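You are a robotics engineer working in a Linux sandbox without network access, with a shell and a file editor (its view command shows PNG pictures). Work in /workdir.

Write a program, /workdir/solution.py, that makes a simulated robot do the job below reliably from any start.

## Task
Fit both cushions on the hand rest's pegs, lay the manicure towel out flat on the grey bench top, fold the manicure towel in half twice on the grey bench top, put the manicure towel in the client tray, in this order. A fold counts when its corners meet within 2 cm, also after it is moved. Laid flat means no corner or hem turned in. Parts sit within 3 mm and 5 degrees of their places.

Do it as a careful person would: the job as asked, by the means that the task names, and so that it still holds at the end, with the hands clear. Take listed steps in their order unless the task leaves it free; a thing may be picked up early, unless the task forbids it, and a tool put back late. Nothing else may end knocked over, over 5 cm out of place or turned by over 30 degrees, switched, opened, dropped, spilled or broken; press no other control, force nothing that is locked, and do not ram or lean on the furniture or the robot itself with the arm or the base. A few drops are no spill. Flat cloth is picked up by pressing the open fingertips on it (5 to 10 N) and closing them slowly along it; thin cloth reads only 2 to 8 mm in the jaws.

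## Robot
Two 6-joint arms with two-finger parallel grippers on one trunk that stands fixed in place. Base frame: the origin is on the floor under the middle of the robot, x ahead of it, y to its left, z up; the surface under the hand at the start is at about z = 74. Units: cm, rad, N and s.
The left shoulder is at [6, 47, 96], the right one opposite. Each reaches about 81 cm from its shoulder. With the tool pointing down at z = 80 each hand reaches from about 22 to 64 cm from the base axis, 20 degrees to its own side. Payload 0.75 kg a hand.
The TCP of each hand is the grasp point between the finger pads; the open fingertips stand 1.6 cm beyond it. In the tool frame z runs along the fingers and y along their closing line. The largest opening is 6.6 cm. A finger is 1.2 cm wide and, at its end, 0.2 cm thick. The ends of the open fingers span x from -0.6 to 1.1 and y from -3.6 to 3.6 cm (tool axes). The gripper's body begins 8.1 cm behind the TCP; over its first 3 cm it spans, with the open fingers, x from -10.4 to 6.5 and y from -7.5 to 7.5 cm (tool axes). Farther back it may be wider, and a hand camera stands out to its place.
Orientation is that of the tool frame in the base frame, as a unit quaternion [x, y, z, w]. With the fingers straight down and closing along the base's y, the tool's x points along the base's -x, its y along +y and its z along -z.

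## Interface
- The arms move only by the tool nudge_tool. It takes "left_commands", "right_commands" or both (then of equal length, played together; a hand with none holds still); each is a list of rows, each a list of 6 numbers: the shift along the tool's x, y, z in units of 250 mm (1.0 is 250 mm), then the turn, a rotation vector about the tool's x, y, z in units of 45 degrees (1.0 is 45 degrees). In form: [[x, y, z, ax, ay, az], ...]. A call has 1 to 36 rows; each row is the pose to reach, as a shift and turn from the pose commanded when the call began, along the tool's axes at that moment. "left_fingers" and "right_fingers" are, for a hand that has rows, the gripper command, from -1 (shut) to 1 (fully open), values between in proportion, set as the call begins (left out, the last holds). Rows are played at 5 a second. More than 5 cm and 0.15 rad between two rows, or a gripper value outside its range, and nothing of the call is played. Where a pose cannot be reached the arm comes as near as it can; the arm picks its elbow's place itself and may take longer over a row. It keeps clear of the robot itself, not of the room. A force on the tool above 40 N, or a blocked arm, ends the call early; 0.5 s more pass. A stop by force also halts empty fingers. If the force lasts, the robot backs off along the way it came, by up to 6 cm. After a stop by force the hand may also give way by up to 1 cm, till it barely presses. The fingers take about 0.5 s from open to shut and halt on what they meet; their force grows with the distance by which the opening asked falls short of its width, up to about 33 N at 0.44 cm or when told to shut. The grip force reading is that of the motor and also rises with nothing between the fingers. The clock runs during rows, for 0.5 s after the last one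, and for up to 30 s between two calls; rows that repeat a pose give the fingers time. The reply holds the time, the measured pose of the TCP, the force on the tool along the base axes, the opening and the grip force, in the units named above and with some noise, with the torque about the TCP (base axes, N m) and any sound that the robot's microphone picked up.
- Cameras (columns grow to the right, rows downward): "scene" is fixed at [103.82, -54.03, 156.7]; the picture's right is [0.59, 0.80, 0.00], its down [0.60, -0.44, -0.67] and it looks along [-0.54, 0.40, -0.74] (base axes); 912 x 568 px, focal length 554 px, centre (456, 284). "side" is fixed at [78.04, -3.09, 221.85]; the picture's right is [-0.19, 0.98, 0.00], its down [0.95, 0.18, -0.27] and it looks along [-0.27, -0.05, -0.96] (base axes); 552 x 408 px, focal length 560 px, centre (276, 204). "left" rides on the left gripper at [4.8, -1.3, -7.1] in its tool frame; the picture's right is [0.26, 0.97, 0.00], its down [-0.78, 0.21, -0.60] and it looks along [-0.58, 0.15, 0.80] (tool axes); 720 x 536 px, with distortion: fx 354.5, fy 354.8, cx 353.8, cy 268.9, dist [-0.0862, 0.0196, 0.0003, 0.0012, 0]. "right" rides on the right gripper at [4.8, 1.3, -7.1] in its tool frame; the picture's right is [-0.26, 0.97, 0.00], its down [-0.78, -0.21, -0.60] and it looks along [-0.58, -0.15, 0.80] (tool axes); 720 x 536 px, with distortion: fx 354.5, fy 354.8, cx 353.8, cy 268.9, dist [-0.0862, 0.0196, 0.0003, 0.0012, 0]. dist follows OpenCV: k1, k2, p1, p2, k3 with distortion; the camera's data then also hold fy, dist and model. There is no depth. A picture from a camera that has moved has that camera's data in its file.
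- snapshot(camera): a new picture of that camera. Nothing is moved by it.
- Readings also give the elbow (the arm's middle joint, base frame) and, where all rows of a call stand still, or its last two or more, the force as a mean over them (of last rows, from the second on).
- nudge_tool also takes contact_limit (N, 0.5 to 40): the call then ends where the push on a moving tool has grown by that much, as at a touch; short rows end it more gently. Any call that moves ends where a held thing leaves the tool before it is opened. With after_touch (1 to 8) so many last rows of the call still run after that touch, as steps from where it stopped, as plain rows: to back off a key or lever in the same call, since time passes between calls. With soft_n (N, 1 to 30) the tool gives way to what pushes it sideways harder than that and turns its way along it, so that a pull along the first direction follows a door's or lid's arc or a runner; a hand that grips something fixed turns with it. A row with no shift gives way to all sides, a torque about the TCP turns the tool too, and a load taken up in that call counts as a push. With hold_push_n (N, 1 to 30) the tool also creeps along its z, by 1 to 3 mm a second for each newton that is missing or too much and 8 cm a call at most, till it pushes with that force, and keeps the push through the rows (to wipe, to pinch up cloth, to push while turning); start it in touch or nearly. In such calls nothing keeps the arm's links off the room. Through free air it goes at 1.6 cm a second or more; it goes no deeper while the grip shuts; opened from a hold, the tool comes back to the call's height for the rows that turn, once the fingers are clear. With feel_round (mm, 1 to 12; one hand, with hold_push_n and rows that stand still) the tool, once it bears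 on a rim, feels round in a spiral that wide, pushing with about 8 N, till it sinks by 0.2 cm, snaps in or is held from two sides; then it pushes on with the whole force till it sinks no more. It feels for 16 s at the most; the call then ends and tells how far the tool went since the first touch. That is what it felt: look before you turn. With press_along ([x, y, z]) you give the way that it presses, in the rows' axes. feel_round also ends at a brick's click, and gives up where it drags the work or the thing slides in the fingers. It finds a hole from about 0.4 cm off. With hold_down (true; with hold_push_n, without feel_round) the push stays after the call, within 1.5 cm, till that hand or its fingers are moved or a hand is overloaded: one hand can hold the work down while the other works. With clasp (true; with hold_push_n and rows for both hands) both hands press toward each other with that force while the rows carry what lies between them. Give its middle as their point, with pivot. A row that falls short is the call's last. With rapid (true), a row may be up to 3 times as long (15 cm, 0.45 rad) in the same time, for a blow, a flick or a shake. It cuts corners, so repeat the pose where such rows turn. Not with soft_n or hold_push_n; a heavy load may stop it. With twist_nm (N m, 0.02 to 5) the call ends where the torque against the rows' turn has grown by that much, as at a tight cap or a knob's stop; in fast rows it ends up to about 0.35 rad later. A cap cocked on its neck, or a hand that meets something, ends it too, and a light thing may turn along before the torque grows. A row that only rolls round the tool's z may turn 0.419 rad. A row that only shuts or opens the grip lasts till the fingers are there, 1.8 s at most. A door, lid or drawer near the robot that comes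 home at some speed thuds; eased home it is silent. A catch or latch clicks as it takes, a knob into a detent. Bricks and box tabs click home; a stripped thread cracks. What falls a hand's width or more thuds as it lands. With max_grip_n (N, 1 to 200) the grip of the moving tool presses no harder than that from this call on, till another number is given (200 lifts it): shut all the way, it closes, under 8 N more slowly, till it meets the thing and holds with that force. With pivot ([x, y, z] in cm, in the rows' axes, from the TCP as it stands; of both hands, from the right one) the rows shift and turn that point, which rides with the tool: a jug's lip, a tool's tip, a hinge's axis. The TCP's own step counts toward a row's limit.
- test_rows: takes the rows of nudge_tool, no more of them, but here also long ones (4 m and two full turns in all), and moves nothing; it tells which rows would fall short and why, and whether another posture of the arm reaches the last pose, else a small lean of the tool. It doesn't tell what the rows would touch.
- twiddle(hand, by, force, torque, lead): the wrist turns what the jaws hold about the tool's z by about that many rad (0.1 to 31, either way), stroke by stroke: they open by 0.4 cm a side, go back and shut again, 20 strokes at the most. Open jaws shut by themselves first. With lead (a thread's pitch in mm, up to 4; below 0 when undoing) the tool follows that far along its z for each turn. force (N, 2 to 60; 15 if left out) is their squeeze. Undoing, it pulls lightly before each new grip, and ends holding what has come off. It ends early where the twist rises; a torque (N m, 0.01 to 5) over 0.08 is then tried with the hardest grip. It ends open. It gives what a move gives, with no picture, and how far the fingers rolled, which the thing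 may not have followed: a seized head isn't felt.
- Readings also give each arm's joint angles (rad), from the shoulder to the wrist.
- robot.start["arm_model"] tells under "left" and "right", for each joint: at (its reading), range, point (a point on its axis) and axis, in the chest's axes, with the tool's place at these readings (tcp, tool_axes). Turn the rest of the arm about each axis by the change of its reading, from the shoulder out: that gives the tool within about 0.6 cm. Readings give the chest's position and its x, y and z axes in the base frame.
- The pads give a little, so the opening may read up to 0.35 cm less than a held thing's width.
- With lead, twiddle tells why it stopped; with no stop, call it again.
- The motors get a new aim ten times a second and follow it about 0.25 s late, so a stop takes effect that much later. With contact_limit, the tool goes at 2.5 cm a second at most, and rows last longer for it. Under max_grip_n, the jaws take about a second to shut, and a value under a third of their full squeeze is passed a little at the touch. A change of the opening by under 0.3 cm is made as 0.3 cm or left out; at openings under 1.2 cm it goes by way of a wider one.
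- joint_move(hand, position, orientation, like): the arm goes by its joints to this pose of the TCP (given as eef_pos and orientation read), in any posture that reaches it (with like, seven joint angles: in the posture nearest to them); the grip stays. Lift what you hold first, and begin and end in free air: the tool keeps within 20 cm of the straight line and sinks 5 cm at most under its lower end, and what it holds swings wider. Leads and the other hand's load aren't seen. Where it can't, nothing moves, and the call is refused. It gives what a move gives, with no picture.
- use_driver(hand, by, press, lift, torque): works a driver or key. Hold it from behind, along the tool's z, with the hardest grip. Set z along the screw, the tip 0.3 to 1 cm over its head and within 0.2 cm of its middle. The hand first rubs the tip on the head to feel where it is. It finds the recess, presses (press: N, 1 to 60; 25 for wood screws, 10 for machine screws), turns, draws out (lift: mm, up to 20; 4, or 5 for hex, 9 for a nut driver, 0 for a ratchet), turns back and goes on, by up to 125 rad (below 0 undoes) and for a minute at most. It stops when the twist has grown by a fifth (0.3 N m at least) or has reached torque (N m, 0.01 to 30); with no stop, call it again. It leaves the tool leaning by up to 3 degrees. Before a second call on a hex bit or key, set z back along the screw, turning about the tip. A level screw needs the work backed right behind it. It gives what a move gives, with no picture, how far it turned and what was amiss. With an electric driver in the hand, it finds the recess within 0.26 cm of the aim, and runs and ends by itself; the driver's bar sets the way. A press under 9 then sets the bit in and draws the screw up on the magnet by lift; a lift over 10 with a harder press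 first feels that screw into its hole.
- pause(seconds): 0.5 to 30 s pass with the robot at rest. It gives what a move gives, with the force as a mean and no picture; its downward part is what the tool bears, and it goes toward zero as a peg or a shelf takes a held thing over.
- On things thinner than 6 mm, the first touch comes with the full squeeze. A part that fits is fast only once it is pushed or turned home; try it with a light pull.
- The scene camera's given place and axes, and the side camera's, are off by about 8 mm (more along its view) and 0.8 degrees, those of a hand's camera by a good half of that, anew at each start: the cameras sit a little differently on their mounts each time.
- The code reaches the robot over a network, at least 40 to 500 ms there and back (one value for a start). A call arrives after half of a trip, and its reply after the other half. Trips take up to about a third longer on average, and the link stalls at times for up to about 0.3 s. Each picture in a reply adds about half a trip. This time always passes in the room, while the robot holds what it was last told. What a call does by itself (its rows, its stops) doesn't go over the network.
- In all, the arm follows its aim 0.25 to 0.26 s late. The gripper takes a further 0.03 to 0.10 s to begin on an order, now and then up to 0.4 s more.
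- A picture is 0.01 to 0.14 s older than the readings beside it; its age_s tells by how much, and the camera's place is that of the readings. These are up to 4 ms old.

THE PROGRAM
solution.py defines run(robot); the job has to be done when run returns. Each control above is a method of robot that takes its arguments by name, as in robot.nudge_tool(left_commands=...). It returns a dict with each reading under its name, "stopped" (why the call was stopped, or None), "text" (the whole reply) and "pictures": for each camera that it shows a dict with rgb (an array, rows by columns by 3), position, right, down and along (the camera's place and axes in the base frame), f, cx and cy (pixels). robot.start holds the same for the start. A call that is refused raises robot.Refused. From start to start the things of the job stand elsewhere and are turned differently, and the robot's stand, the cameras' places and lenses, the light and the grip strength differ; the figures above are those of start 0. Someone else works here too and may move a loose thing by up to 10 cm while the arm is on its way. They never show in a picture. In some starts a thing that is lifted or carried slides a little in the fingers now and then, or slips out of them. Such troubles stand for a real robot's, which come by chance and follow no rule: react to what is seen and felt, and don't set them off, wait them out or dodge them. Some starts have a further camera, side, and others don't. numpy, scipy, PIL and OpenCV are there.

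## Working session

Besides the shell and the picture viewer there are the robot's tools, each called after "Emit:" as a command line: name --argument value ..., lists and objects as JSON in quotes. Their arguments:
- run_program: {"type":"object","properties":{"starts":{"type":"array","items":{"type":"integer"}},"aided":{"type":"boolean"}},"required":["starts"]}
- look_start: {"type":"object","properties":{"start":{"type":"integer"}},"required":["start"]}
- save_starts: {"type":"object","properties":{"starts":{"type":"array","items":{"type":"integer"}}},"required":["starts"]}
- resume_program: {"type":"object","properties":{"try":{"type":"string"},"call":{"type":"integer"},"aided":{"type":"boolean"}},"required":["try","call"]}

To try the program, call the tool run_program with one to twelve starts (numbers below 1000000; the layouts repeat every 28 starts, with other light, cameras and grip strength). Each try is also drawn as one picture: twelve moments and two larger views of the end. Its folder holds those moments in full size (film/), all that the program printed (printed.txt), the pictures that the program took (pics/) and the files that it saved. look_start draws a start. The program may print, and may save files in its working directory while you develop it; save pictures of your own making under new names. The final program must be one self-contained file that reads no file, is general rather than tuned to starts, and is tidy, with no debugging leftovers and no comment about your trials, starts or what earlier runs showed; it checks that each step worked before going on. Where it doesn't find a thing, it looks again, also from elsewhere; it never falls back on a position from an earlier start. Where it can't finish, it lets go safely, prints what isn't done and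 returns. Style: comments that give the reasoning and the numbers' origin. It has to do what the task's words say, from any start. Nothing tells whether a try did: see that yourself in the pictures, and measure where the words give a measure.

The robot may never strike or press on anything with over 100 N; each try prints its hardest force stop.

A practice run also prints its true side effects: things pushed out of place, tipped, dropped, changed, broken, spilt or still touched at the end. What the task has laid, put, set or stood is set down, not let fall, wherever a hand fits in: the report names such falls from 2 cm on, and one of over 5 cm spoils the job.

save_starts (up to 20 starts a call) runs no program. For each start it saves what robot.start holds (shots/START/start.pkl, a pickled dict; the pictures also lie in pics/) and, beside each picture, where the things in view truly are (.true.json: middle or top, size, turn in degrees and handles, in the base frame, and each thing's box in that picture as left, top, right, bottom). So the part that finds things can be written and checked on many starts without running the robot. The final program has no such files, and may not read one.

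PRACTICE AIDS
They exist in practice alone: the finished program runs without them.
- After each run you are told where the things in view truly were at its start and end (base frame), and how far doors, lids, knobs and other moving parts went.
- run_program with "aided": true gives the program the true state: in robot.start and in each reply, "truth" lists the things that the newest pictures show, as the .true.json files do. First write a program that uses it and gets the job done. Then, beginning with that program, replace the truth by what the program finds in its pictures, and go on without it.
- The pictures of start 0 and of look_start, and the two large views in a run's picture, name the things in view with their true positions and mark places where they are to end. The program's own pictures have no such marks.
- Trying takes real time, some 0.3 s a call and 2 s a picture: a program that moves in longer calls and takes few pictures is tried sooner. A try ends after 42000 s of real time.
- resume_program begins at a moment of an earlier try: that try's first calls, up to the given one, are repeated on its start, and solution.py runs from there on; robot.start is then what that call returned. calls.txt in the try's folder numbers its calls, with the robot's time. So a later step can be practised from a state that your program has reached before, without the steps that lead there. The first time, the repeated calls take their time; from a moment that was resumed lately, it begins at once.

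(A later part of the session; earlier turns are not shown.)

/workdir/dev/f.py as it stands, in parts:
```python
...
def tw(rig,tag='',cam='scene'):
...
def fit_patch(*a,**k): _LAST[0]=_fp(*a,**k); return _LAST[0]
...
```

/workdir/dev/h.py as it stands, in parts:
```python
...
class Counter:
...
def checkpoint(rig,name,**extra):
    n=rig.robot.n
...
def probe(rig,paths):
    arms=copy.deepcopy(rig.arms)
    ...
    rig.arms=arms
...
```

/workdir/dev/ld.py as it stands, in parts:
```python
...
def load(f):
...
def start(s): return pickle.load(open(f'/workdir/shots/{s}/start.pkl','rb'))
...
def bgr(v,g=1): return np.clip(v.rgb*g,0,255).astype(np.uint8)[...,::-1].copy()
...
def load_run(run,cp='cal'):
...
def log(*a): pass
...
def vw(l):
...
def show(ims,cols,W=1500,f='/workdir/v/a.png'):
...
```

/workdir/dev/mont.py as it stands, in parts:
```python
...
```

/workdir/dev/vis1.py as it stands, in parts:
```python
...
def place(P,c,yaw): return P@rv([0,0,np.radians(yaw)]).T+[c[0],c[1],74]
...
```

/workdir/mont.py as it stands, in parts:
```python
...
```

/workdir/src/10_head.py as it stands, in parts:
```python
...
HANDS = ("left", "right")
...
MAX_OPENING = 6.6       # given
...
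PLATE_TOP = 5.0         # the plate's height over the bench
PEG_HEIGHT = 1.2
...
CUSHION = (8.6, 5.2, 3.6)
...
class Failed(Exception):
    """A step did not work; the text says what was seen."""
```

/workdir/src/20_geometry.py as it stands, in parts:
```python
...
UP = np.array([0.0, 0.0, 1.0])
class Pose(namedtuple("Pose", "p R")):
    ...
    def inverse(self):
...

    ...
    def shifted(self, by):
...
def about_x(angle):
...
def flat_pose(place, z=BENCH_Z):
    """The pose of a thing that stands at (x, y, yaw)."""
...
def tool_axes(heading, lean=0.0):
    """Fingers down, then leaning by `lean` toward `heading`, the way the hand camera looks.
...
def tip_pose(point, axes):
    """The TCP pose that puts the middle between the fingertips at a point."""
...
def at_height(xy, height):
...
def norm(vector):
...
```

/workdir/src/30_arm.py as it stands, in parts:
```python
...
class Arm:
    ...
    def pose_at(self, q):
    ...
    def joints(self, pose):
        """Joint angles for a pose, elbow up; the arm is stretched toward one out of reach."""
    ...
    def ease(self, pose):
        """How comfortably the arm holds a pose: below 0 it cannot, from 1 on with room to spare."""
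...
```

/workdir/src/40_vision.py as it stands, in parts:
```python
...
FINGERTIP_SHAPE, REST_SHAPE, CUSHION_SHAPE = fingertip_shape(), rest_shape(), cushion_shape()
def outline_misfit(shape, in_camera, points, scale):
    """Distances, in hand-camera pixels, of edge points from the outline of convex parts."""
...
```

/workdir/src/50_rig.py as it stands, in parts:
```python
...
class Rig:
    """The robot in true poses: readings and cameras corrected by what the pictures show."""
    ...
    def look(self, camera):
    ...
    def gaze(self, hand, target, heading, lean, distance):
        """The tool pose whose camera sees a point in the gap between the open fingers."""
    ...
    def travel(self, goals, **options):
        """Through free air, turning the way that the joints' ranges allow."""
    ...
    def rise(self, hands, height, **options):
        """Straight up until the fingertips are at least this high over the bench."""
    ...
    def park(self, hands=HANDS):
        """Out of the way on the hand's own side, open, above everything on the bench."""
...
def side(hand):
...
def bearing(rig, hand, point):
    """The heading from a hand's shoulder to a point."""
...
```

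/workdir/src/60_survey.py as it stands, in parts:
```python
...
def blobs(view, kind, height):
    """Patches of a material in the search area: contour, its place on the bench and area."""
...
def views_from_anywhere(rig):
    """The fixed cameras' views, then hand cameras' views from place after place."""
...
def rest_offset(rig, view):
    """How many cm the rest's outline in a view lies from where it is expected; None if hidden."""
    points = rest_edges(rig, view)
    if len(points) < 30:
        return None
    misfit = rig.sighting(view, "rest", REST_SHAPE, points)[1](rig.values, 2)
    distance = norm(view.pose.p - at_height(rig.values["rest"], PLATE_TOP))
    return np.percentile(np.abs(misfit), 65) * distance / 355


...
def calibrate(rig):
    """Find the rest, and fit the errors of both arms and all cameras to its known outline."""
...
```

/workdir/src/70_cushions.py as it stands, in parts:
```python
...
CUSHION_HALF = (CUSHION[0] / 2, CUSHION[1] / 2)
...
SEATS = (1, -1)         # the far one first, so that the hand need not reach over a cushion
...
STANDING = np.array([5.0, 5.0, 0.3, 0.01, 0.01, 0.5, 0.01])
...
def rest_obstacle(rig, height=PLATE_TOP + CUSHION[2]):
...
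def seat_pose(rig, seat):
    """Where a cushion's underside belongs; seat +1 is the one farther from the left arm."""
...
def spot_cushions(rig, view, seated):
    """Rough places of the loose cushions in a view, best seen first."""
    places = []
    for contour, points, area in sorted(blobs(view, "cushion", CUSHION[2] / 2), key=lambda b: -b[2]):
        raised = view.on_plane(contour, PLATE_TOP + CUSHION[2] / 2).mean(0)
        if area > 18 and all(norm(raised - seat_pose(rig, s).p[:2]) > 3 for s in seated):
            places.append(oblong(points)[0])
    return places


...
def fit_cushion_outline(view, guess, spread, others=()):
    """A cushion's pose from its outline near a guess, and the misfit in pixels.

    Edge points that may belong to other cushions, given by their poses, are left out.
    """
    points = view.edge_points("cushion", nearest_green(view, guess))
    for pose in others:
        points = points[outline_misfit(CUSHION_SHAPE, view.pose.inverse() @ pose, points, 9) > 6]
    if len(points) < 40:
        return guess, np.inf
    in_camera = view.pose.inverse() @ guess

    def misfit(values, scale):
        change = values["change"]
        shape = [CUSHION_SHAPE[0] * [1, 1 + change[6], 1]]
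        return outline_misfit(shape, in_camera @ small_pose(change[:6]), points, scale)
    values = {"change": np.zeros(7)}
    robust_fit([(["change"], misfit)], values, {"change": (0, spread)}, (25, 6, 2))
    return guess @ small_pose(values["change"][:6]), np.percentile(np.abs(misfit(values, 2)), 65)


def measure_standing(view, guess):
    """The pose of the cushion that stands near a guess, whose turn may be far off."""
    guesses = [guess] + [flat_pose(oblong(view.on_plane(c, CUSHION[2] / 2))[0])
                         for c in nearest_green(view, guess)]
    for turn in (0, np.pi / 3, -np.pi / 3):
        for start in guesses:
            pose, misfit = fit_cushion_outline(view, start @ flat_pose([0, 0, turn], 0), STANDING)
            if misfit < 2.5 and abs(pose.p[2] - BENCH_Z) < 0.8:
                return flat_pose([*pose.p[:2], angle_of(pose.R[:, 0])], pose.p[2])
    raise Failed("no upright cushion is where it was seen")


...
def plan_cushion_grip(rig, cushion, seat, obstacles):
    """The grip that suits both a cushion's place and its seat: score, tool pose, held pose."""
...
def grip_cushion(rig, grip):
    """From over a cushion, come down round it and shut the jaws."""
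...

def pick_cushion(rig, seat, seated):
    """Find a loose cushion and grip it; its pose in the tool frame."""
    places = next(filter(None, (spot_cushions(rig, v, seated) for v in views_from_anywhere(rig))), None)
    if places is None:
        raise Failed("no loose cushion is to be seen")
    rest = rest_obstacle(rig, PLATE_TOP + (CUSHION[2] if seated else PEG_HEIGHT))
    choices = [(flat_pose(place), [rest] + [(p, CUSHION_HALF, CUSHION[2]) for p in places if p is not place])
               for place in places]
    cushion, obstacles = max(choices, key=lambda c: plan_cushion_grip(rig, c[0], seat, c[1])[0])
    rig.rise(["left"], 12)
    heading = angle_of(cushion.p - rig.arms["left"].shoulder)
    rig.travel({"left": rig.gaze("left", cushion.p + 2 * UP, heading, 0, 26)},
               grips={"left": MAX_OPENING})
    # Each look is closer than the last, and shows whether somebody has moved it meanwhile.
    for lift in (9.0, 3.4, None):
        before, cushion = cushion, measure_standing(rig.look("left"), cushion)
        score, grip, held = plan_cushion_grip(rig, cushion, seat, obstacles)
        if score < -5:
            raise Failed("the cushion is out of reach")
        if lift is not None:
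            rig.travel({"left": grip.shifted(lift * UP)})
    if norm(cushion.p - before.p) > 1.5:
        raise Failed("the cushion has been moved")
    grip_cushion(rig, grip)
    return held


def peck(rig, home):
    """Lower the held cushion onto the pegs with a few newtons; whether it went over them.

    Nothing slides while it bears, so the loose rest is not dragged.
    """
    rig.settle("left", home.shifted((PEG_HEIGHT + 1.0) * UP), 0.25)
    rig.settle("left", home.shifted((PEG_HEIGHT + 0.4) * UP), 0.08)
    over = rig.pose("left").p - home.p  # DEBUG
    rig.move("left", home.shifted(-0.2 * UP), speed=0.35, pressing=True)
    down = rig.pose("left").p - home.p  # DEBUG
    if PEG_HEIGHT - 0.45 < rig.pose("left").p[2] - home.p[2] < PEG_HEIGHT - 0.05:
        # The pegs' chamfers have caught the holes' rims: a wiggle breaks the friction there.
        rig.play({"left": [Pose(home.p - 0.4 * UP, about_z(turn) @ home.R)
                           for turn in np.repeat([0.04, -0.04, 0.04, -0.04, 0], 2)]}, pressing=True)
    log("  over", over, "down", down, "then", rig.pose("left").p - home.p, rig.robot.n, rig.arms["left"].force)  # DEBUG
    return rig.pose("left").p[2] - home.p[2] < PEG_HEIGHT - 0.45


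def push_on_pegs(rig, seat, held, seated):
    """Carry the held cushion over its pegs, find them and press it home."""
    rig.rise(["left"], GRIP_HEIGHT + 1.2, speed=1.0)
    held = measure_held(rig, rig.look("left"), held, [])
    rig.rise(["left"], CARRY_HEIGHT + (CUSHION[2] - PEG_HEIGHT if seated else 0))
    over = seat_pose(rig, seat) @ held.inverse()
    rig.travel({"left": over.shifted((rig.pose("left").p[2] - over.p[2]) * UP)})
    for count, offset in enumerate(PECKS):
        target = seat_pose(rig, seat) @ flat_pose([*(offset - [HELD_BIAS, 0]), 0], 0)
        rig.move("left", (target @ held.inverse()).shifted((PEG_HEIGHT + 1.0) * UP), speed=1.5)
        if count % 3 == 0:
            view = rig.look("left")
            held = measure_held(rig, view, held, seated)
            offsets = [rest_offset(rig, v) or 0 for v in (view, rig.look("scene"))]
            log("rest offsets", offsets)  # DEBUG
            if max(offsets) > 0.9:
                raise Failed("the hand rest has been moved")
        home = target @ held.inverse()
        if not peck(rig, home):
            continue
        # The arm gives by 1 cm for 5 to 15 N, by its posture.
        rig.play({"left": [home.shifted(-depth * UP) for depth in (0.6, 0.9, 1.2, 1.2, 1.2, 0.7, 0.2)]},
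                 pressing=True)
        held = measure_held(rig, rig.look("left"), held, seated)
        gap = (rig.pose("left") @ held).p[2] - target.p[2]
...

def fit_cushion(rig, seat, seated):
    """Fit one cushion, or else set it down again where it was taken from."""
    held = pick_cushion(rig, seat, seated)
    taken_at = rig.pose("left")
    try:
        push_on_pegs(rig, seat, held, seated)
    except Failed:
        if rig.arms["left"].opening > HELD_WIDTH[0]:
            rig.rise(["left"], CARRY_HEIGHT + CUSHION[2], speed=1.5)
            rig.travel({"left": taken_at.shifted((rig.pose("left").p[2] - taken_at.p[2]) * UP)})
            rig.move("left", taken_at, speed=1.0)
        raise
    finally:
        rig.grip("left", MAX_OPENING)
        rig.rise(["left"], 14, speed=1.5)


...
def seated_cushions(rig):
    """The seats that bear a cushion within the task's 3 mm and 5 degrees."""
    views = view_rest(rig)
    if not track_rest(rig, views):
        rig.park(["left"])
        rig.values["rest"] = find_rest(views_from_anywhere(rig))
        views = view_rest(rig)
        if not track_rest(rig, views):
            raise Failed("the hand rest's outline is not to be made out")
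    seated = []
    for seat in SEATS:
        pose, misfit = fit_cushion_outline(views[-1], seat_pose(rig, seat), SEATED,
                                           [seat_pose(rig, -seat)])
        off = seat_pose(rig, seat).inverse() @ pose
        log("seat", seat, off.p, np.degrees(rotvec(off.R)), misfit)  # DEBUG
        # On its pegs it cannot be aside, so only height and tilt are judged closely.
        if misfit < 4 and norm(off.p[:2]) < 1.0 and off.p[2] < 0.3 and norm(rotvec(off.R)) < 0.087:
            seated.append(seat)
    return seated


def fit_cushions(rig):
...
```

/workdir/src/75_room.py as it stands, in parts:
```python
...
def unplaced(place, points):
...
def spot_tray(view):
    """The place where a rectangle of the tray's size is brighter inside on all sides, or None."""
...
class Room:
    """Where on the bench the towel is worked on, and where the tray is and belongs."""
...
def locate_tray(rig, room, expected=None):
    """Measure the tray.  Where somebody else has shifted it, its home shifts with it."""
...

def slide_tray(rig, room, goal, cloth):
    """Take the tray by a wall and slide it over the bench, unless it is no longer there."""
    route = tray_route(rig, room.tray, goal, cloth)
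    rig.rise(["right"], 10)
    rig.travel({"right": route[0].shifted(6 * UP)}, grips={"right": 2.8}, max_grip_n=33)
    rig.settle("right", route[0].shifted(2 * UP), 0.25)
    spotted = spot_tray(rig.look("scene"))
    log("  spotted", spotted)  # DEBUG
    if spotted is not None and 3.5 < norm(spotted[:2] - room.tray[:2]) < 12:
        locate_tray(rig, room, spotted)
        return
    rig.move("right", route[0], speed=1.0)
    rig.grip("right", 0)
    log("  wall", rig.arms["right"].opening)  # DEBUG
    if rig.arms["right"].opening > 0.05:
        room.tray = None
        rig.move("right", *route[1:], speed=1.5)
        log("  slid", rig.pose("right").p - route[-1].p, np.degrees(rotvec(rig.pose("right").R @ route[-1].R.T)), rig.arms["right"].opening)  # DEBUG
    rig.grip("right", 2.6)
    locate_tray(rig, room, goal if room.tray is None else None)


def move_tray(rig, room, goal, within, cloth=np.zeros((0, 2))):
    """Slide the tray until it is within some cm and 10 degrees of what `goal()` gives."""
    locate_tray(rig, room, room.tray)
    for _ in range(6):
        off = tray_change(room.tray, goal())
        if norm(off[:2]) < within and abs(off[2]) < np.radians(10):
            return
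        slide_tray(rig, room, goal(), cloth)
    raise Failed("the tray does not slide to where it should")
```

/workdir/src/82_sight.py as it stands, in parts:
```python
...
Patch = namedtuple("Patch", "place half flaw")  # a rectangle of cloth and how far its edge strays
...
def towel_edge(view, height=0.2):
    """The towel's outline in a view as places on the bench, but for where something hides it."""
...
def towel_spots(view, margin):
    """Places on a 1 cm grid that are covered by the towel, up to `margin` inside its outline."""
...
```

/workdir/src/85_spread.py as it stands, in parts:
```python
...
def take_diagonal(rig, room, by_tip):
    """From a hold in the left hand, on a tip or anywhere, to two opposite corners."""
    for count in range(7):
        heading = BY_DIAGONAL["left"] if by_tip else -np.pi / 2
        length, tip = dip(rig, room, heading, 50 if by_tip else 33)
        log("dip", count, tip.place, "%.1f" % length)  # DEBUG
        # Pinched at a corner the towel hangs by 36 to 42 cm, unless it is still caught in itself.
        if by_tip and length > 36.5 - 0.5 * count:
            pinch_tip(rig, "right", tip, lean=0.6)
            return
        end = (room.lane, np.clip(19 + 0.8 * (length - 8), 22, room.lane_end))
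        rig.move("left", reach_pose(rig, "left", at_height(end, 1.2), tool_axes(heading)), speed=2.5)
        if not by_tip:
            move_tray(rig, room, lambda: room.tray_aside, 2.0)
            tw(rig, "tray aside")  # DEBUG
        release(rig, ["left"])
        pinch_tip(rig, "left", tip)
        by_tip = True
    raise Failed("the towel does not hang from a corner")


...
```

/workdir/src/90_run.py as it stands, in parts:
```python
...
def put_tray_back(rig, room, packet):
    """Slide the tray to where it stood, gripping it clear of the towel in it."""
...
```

```bash
cd /workdir; sed -n '/^strip/,$p' runs/086_start64/log.txt | cut -c1-170 | head -24; sed -n '/^strip/,/pinched/p' runs/086_start56/log.txt | cut -c1-170; grep -n "^ *4\(5[0-9]\|6[0-5]\)\b" runs/086_start64/calls.txt | cut -c1-330; head -3 runs/086_start64/calls.txt | cut -c1-300; ls runs/086_start64 runs/086_start64/film
```

```text
strip n451 t672 w3246 jaws 6.52 6.61 | (46.6 -22.7 0.5) (44.8 16.7 0.1) (45.0 16.7 0.8) (46.4 -21.9 1.3) open 0.51 top 1.6 D 1.15 0.73 39.44 38.63 39.43 38.65
== checkpoint strip call 451
  ease 0.25 [np.float64(0.45516332231668244), np.float64(0.5152129558851943)]
  press left [0.26 0.34 0.81] level -0.4 roll -0.2 head -179 lean 25
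  press right [ 0.1  -0.    0.62] level -0.3 roll -0.1 head 1 lean 15
  hover 0.35
  shut ('left', 'right') [0.0, 0.31]
  pinched n487 t715 w3432 jaws 0.00 0.31 | (49.2 -20.1 0.6) (46.8 14.5 0.1) (46.8 14.6 0.8) (48.5 -19.2 1.4) open 0.48 top 2.9 D 1.39 0.71 34.69 33.85 34.78 33.77
OVER the fingers do not get hold of the once folded towel
over n488 t715 w3434 jaws 0.00 0.31 | (49.2 -20.1 0.6) (46.8 14.5 0.1) (46.8 14.6 0.8) (48.5 -19.2 1.4) open 0.48 top 2.9 D 1.39 0.71 34.69 33.85 34.78 33.77
Traceback (most recent call last):
  File "solution.py", line 2342, in do_towel
    packet = second_fold(rig, strip)
  File "solution.py", line 2210, in second_fold
    raise Failed("the fingers do not get hold of the once folded towel")
<run_path>.Failed: the fingers do not get hold of the once folded towel

During handling of the above exception, another exception occurred:

Traceback (most recent call last):
  File "solution.py", line 2434, in g
    try: f(robot)
         ~^^^^^^^
  File "solution.py", line 2470, in run
strip n453 t662 w3016 jaws 6.59 6.59 | (46.8 -24.0 0.1) (47.1 15.6 0.6) (47.2 15.5 1.2) (47.0 -23.4 0.2) open 0.52 top 1.3 D 0.64 0.62 39.60 38.91 39.52 39.00
== checkpoint strip call 453
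  ease 0.22 [np.float64(0.4954732458950109), np.float64(0.5789645161158881)]
  press left [ 0.17 -0.29  0.74] level 0.5 roll 0.6 head -181 lean 30
  press right [-0.03  0.08  0.47] level 0.3 roll 0.3 head -1 lean 20
  hover 0.43
  shut ('left', 'right') [0.32, 0.48]
  pinched n480 t699 w3214 jaws 0.32 0.48 | (48.2 -22.0 0.1) (46.3 14.0 0.7) (46.3 13.9 1.3) (48.3 -21.5 0.2) open 0.47 top 2.5 D 0.52 0.61 36.06 35.47 35.97 35.56
450:450 671.9 s snapshot
451:451 672.1 s snapshot
452:452 677.2 s nudge_tool
453:453 678.1 s nudge_tool
454:454 679.0 s nudge_tool
455:455 679.8 s nudge_tool
456:456 680.6 s nudge_tool
457:457 681.4 s nudge_tool
458:458 682.2 s nudge_tool
459:459 682.9 s nudge_tool
460:460 683.7 s nudge_tool
461:461 684.5 s nudge_tool
462:462 685.3 s nudge_tool
463:463 686.1 s nudge_tool
464:464 688.3 s nudge_tool
465:465 689.3 s nudge_tool
1 2.7 s nudge_tool
2 4.6 s nudge_tool
3 4.7 s snapshot
runs/086_start64:
calls.txt
cp_M.pkl
cp_cush.pkl
cp_diag.pkl
cp_flat.pkl
cp_rough0.pkl
cp_rough1.pkl
cp_rough2.pkl
cp_rough3.pkl
cp_rough4.pkl
cp_strip.pkl
film
film.png
log.txt
looks.pkl
pics
printed.txt
solution.py
times.txt

runs/086_start64/film:
00_0s.png
01_90s.png
02_155s.png
03_284s.png
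04_383s.png
05_462s.png
06_523s.png
07_582s.png
08_605s.png
09_654s.png
10_672s.png
11_716s.png
```

```bash
cd /workdir; cat > /tmp/a.py <<'E'
exec(open('/workdir/dev/ld.py').read())
ims=[]
for run in ['086_start56','086_start60','086_start64','079_start4','079_start10','079_start28','080_start1','080_start14','080_start47']:
    d='/workdir/runs/'+run; rig,L=load_run(d,'cush'); st=pickle.load(open(d+'/cp_strip.pkl','rb')); strip=Patch(*st['extra']['strip'])
    print(run,strip.place[:2],'%.1f'%np.degrees(strip.place[2]),strip.half*2,'%.2f'%strip.flaw)
    for h in HANDS:
        l=[l for l in L if l['camera']==h and l['n']<=st['n']][-1]; v=vw(l); e=towel_edge(v,.3); e=e[side(h)*unplaced(strip.place,e)[:,1]>-4]
        p=fit_patch(e,strip.place,np.array([strip.half[0],19.9]),spread=np.array([1,.01]))
        t=[t for t in l['truth'] if t['name']=='manicure towel'][0]; c=np.array(t['own_corners'])[:,:2]; cu=unplaced(p.place,c); cu=cu[side(h)*cu[:,1]>0]-p.half*[1,side(h)]
        print('   ',h,p.place[:2]-strip.place[:2],'yaw %.1f'%np.degrees(p.place[2]),'w %.2f'%(2*p.half[0]),'flaw %.2f'%p.flaw,'true corners - seen',*cu)
        if run[:3]=='086': ims.append(bgr(v,1.2))
show(ims,2,1400)
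E
python3 /tmp/a.py
```

```text
086_start56 [40.59 -3.79] -0.6 [14.01 39.9 ] 0.32
    left [0.18 0.06] yaw 0.1 w 14.06 flaw 0.15 true corners - seen [-0.65 -0.58] [-0.55 -0.68]
    right [-0.08 -0.05] yaw -0.4 w 14.02 flaw 0.14 true corners - seen [-0.59 -0.21] [-0.39  0.39]
086_start60 [40.15 -4.33] 1.8 [13.98 39.94] 0.36
    left [0.07 0.07] yaw 2.0 w 13.96 flaw 0.33 true corners - seen [-0.02 -0.58] [-0.21 -0.47]
    right [-0.12 -0.07] yaw 2.3 w 13.97 flaw 0.24 true corners - seen [-0.41 -0.08] [-0.09  0.41]
086_start64 [40.05 -3.97] 0.8 [14.03 39.82] 0.58
    left [0.42 0.03] yaw 2.4 w 14.08 flaw 0.17 true corners - seen [-1.86  0.54] [-1.66  0.53]
    right [-0.39 -0.01] yaw 2.3 w 14.13 flaw 0.38 true corners - seen [-0.87  0.91] [-1.04  1.72]
079_start4 [38.91 -4.45] -0.2 [13.87 39.92] 0.50
    left [0.39 0.07] yaw 1.6 w 13.86 flaw 0.20 true corners - seen [ 0.11 -0.7 ] [ 0.  -0.8]
    right [-0.06 -0.06] yaw -0.2 w 13.91 flaw 0.16 true corners - seen [-0.25 -0.17] [ 0.25 -0.07]
079_start10 [39.43 -3.79] -0.8 [13.97 40.09] 0.39
    left [0.25 0.15] yaw 0.2 w 14.00 flaw 0.09 true corners - seen [-0.32 -0.28] [-0.72  0.12]
    right [-0.29 -0.15] yaw 0.3 w 13.96 flaw 0.18 true corners - seen [0.39 0.3 ] [-0.01  0.4 ]
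079_start28 [40.47 -4.24] 0.1 [14.11 39.92] 0.42
    left [0.24 0.06] yaw 0.8 w 14.05 flaw 0.10 true corners - seen [-0.56 -0.71] [-0.36 -0.61]
    right [-0.37 -0.04] yaw 1.9 w 13.96 flaw 0.18 true corners - seen [-1.26 -0.22] [-0.56 -0.15]
080_start1 [36.58 -6.22] 1.0 [14.05 39.84] 0.54
    left [0.33 0.03] yaw 2.2 w 14.05 flaw 0.12 true corners - seen [-0.51 -1.24] [-0.9  -0.73]
    right [-0.46 -0.01] yaw 2.8 w 14.11 flaw 0.11 true corners - seen [-0.64 -0.4 ] [-1.04 -0.38]
080_start14 [41.48 -3.84] -0.3 [14.08 40.36] 0.54
    left [0.33 0.29] yaw 1.0 w 14.05 flaw 0.16 true corners - seen [-0.7  -0.76] [-0.7  -0.66]
    right [-0.42 -0.28] yaw 1.4 w 14.13 flaw 0.12 true corners - seen [-0.92  0.06] [-0.41  0.34]
080_start47 [38.16 -6.  ] 1.4 [13.79 39.58] 0.54
    left [-0.12 -0.12] yaw 0.5 w 13.78 flaw 0.29 true corners - seen [-0.35 -1.04] [-0.74 -0.04]
    right [-0.2   0.15] yaw 2.7 w 13.80 flaw 0.42 true corners - seen [-2.72 -0.48] [-0.07  0.4 ]
```

View /workdir/v/a.png

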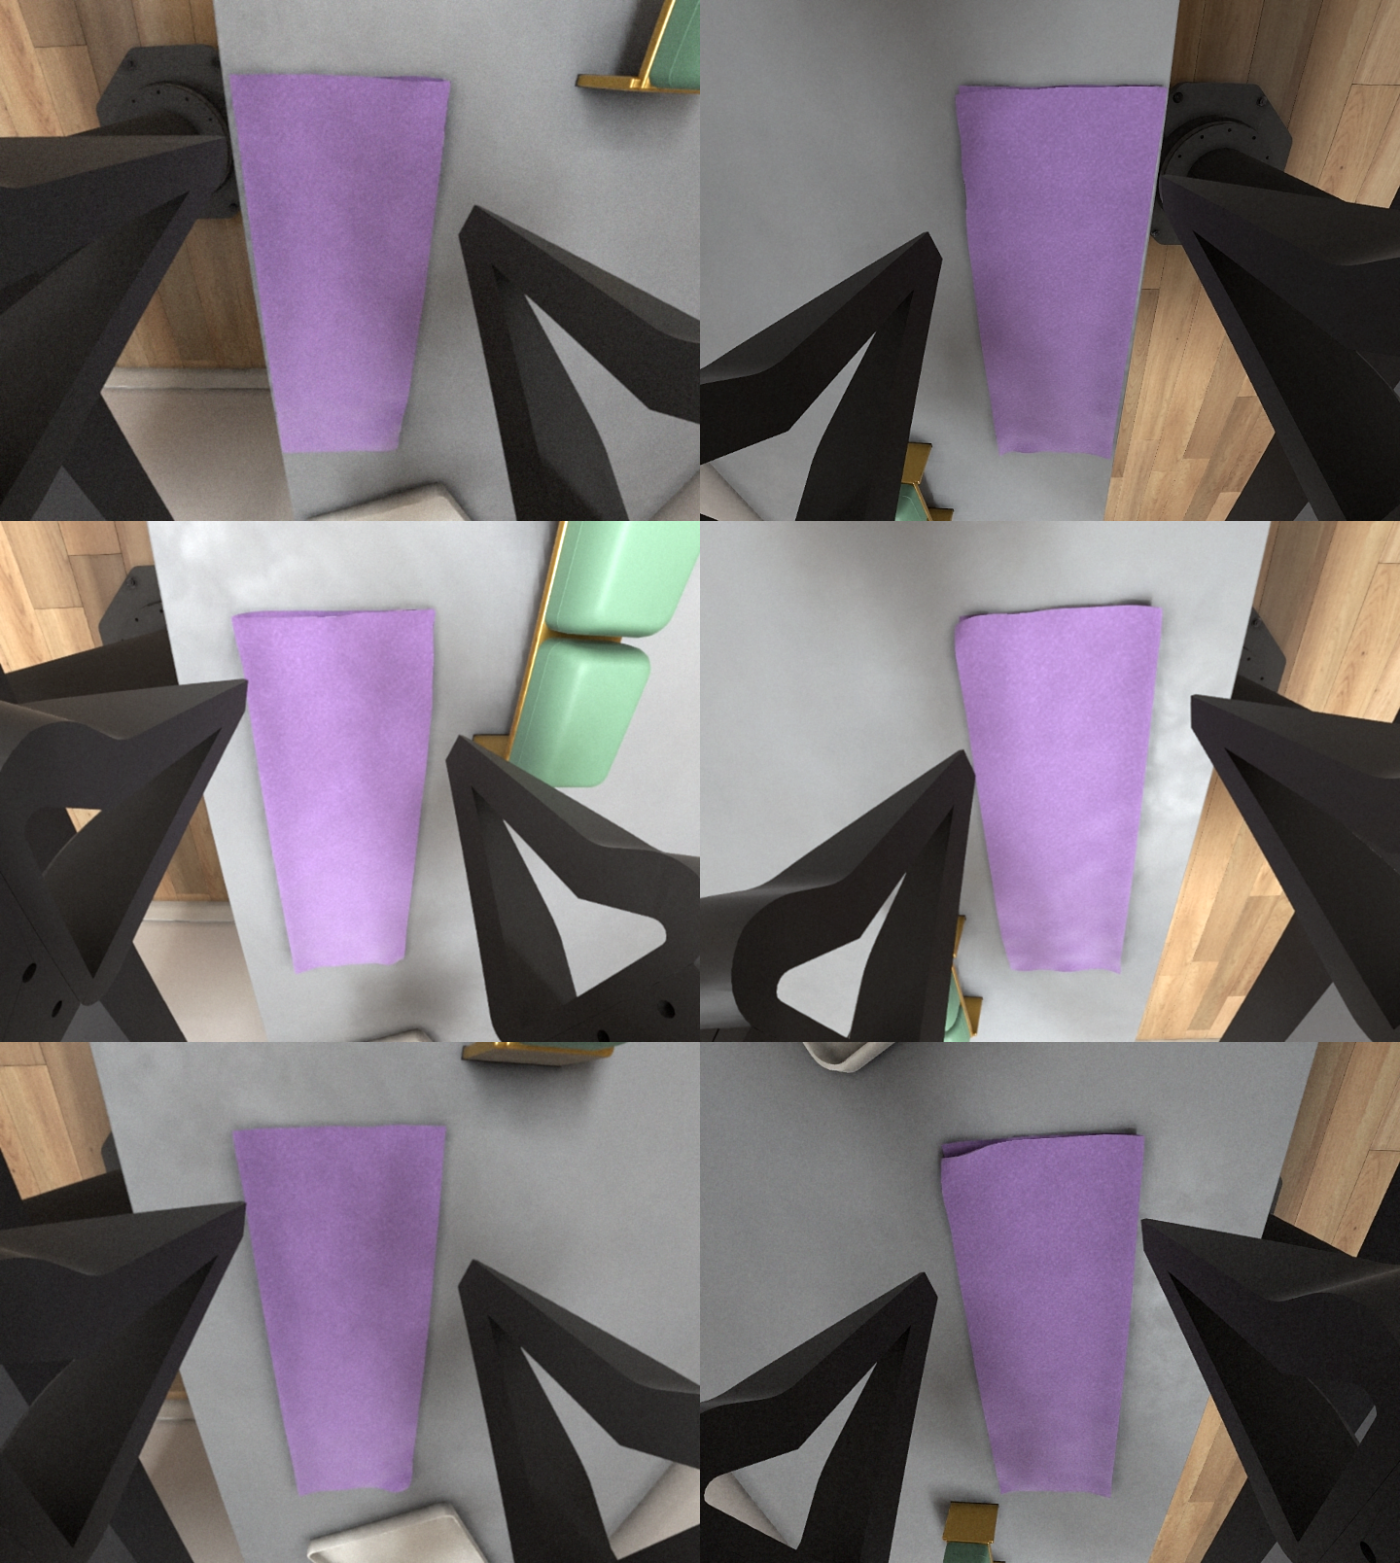

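```bash
cd /workdir; rm -rf old/src_086; cp -r src old/src_086
python3 - <<'E'
def sub(f,a,b):
    s=open(f).read(); assert s.count(a)==1,(f,a,s.count(a)); open(f,'w').write(s.replace(a,b))
f='src/60_survey.py'
sub(f,'''    """How many cm the rest's outline in a view lies from where it is expected; None if hidden."""''',
'''    """How many cm the rest in a view sticks out of its expected outline; None if it is hidden.

    Edges inside that outline tell nothing: glare on the brass, or the hand before it, makes them.
    """''')
sub(f,'''[1](rig.values, 2)
    distance''','''[1](rig.values, 4)
    distance''')
sub(f,'np.percentile(np.abs(misfit), 65) * distance / 355','np.percentile(misfit, 80) * distance / 355')
f='src/70_cushions.py'
sub(f,'''        if area > 18 and all(''','''        # One shows as 45 to 75 cm2; two that merge in this view as twice that.
        if 18 < area < 100 and all(''')
sub(f,'''    for pose in others:
        points = points[outline_misfit(CUSHION_SHAPE, view.pose.inverse() @ pose, points, 9) > 6]
    if len(points) < 40:
        return guess, np.inf
    in_camera = view.pose.inverse() @ guess
''','''    in_camera = view.pose.inverse() @ guess
    for pose in others:
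        own = np.maximum(outline_misfit(CUSHION_SHAPE, in_camera, points, 9), 6)
        points = points[outline_misfit(CUSHION_SHAPE, view.pose.inverse() @ pose, points, 9) > own]
    if len(points) < 40:
        return guess, np.inf
''')
sub(f,'def measure_standing(view, guess):','def measure_standing(view, guess, others):')
sub(f,'start @ flat_pose([0, 0, turn], 0), STANDING)','start @ flat_pose([0, 0, turn], 0), STANDING, others)')
s=open(f).read(); i=s.index('def pick_cushion('); j=s.index('def peck(')
s=s[:i]+'''def pick_cushion(rig, seat, seated, setbacks):
    """Find a loose cushion and grip it; its pose in the tool frame.

    After each setback the other one is taken, and first looked at from another side.
    """
    places = next(filter(None, (spot_cushions(rig, v, seated) for v in views_from_anywhere(rig))), None)
    if places is None:
        raise Failed("no loose cushion is to be seen")

    def plan(cushion, place):
        obstacles = [(p, CUSHION_HALF, CUSHION[2]) for p in places if p is not place]
        obstacles.append(rest_obstacle(rig, PLATE_TOP + (CUSHION[2] if seated else PEG_HEIGHT)))
        return plan_cushion_grip(rig, cushion, seat, obstacles)
    place = sorted(places, key=lambda p: -plan(flat_pose(p), p)[0])[setbacks % len(places)]
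    cushion = flat_pose(place)
    others = [flat_pose(p) for p in places if p is not place] + [seat_pose(rig, s) for s in seated]
    rig.rise(["left"], 12)
    heading = bearing(rig, "left", place) + 0.6 * (setbacks % 3)
    rig.travel({"left": rig.gaze("left", cushion.p + 2 * UP, heading, 0, 26)},
               grips={"left": MAX_OPENING})
    # Each look is closer than the last, and shows whether somebody has moved it meanwhile.
    for lift in (9.0, 3.4, None):
        before, cushion = cushion, measure_standing(rig.look("left"), cushion, others)
        score, grip, held = plan(cushion, place)
        if score < -5:
            raise Failed("the cushion is out of reach")
        if lift is not None:
            rig.travel({"left": grip.shifted(lift * UP)})
    if norm(cushion.p - before.p) > 1.5:
        raise Failed("the cushion has been moved")
    grip_cushion(rig, grip)
    return held


'''+s[j:]
open(f,'w').write(s)
sub(f,'def push_on_pegs(rig, seat, held, seated):','def push_on_pegs(rig, seat, held, seated, setbacks):')
sub(f,'''            if max(offsets) > 0.9:
''','''            if max(offsets) > 0.9 + setbacks:   # an alarm that keeps coming is a false one
''')
sub(f,'def fit_cushion(rig, seat, seated):','def fit_cushion(rig, seat, seated, setbacks):')
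sub(f,'pick_cushion(rig, seat, seated)\n','pick_cushion(rig, seat, seated, setbacks)\n')
sub(f,'push_on_pegs(rig, seat, held, seated)\n','push_on_pegs(rig, seat, held, seated, setbacks)\n')
sub(f,'''    seated = []
    for _ in range(7):
        try:
            fit_cushion(rig, next(s for s in SEATS if s not in seated), seated)
        except Failed as trouble:
            print("Trying again:", trouble)
''','''    seated, setbacks = [], 0
    for _ in range(9):
        try:
            fit_cushion(rig, next(s for s in SEATS if s not in seated), seated, setbacks)
            setbacks = 0
        except Failed as trouble:
            print("Trying again:", trouble)
            setbacks += 1
''')
f='src/75_room.py'
sub(f,'''def slide_tray(rig, room, goal, cloth):
    """Take the tray by a wall and slide it over the bench, unless it is no longer there."""
''','''def slide_tray(rig, room, goal, cloth, wary):
    """Take the tray by a wall and slide it over the bench; False if it only seemed to be gone.

    Before the fingers come down, the scene camera shows whether somebody has moved it.  The
    arm hides much of it by then, so that may be a false alarm.
    """
''')
sub(f,'''    spotted = spot_tray(rig.look("scene"))
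    log("  spotted", spotted)  # DEBUG
    if spotted is not None and 3.5 < norm(spotted[:2] - room.tray[:2]) < 12:
        locate_tray(rig, room, spotted)
        return
''','''    before, spotted = room.tray, spot_tray(rig.look("scene")) if wary else None
    log("  spotted", spotted)  # DEBUG
    if spotted is not None and 3.5 < norm(spotted[:2] - before[:2]) < 12:
        locate_tray(rig, room, spotted)
        return norm(room.tray[:2] - before[:2]) > 2
''')
sub(f,'''    locate_tray(rig, room, goal if room.tray is None else None)
''','''    locate_tray(rig, room, goal if room.tray is None else None)
    return True
''')
sub(f,'''    for _ in range(6):
        off = tray_change''','''    wary = True
    for _ in range(10):
        off = tray_change''')
sub(f,'        slide_tray(rig, room, goal(), cloth)\n','        wary = slide_tray(rig, room, goal(), cloth, wary)\n')
E
cat > dev/m1.py <<'E'
# cushions and tray only; probes the stand
def stand_probe(rig):
    arm=rig.arms['left']; saved=arm.errors; e=rig.values['left joints']; rig.values['left joints']=0*e; arm.errors=0*e
    for y,h,lean,tilt in [(-4,0.5,l,0) for l in (0,-10,-20,-25,-30)]+[(-4,1.6,-25,0),(-4,4,-25,0),(-14.5,1,-7,-33),(-14.5,1,-7,-20),(-6,9,-7,0)]:
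        def pose(x): return tip_pose(at_height((x,y),h),about_x(np.radians(tilt))@tool_axes(np.pi,np.radians(lean)))
        def test(x):
            q0,q1=arm.joints(arm.read),arm.joints(pose(x))
            return probe(rig,{'left':[arm.pose_at(q0+s*(q1-q0)) for s in (.25,.5,.75)]+[pose(x).shifted([1,0,3]),pose(x)]})
        out=[]
        for x in np.arange(29,39,0.5):
            t=test(x); out.append('x' if 'short' in t and 'none' not in t.lower() and 'no row' not in t.lower() else '.')
            if x in (29,36) and lean==-25 and h==0.5: log(x,t)
        log(y,h,lean,tilt,''.join(out),''.join('x' if arm.ease(pose(x))<0 else '.' for x in np.arange(29,39,0.5)))
    rig.values['left joints']=e; arm.errors=saved
@guarded
def run(robot):
    rig=Rig(Counter(robot)); calibrate(rig); checkpoint(rig,'cal'); fit_cushions(rig); rig.park()
    room=Room(rig); checkpoint(rig,'cush',room=vars(room)); log('edge',room.edge,room.rest,room.sheet)
    if abs(room.rest[1]-20.5)<2 and room.edge<20: stand_probe(rig)
    view=rig.look('scene'); log('spots',len(towel_spots(view,4)))
    move_tray(rig,room,lambda:room.tray_aside,2.0); tw(rig,'tray aside')
    put_tray_back(rig,room,None); rig.park(); tw(rig,'end')
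E
cat > /tmp/a.py <<'E'
exec(open('/workdir/dev/ld.py').read())
# area of single cushions in the start views
A=[]
for s in range(28):
    class R: start=start(s)
    rig=Rig(R)
    A.append([int(a) for v in rig.first_views if v.camera not in HANDS for _,p,a in blobs(v,'cushion',1.8) if a>10])
print(A)
E
python3 /tmp/a.py
```

```text
[[58, 60, 44, 43], [53, 56, 33, 28], [59, 63, 47, 46], [64, 71, 42, 41], [54, 53, 46, 48], [58, 61, 46, 49], [50, 59, 10, 45, 44], [60, 66, 42, 37], [50, 55, 43, 43], [62, 64, 45, 49], [63, 63, 46, 49], [54, 58, 47, 21], [48, 55, 46, 48], [46, 50, 45, 47], [48, 53, 45, 42], [49, 56, 45, 44], [57, 57, 45, 49], [52, 59, 47, 48], [62, 61, 47, 47], [50, 55, 43, 22], [51, 51, 45, 34], [58, 63, 48, 45], [57, 59, 45, 31], [56, 61, 43, 48], [51, 52, 50, 48], [58, 63, 45, 30], [52, 64, 46, 49], [60, 67, 44, 45]]
```

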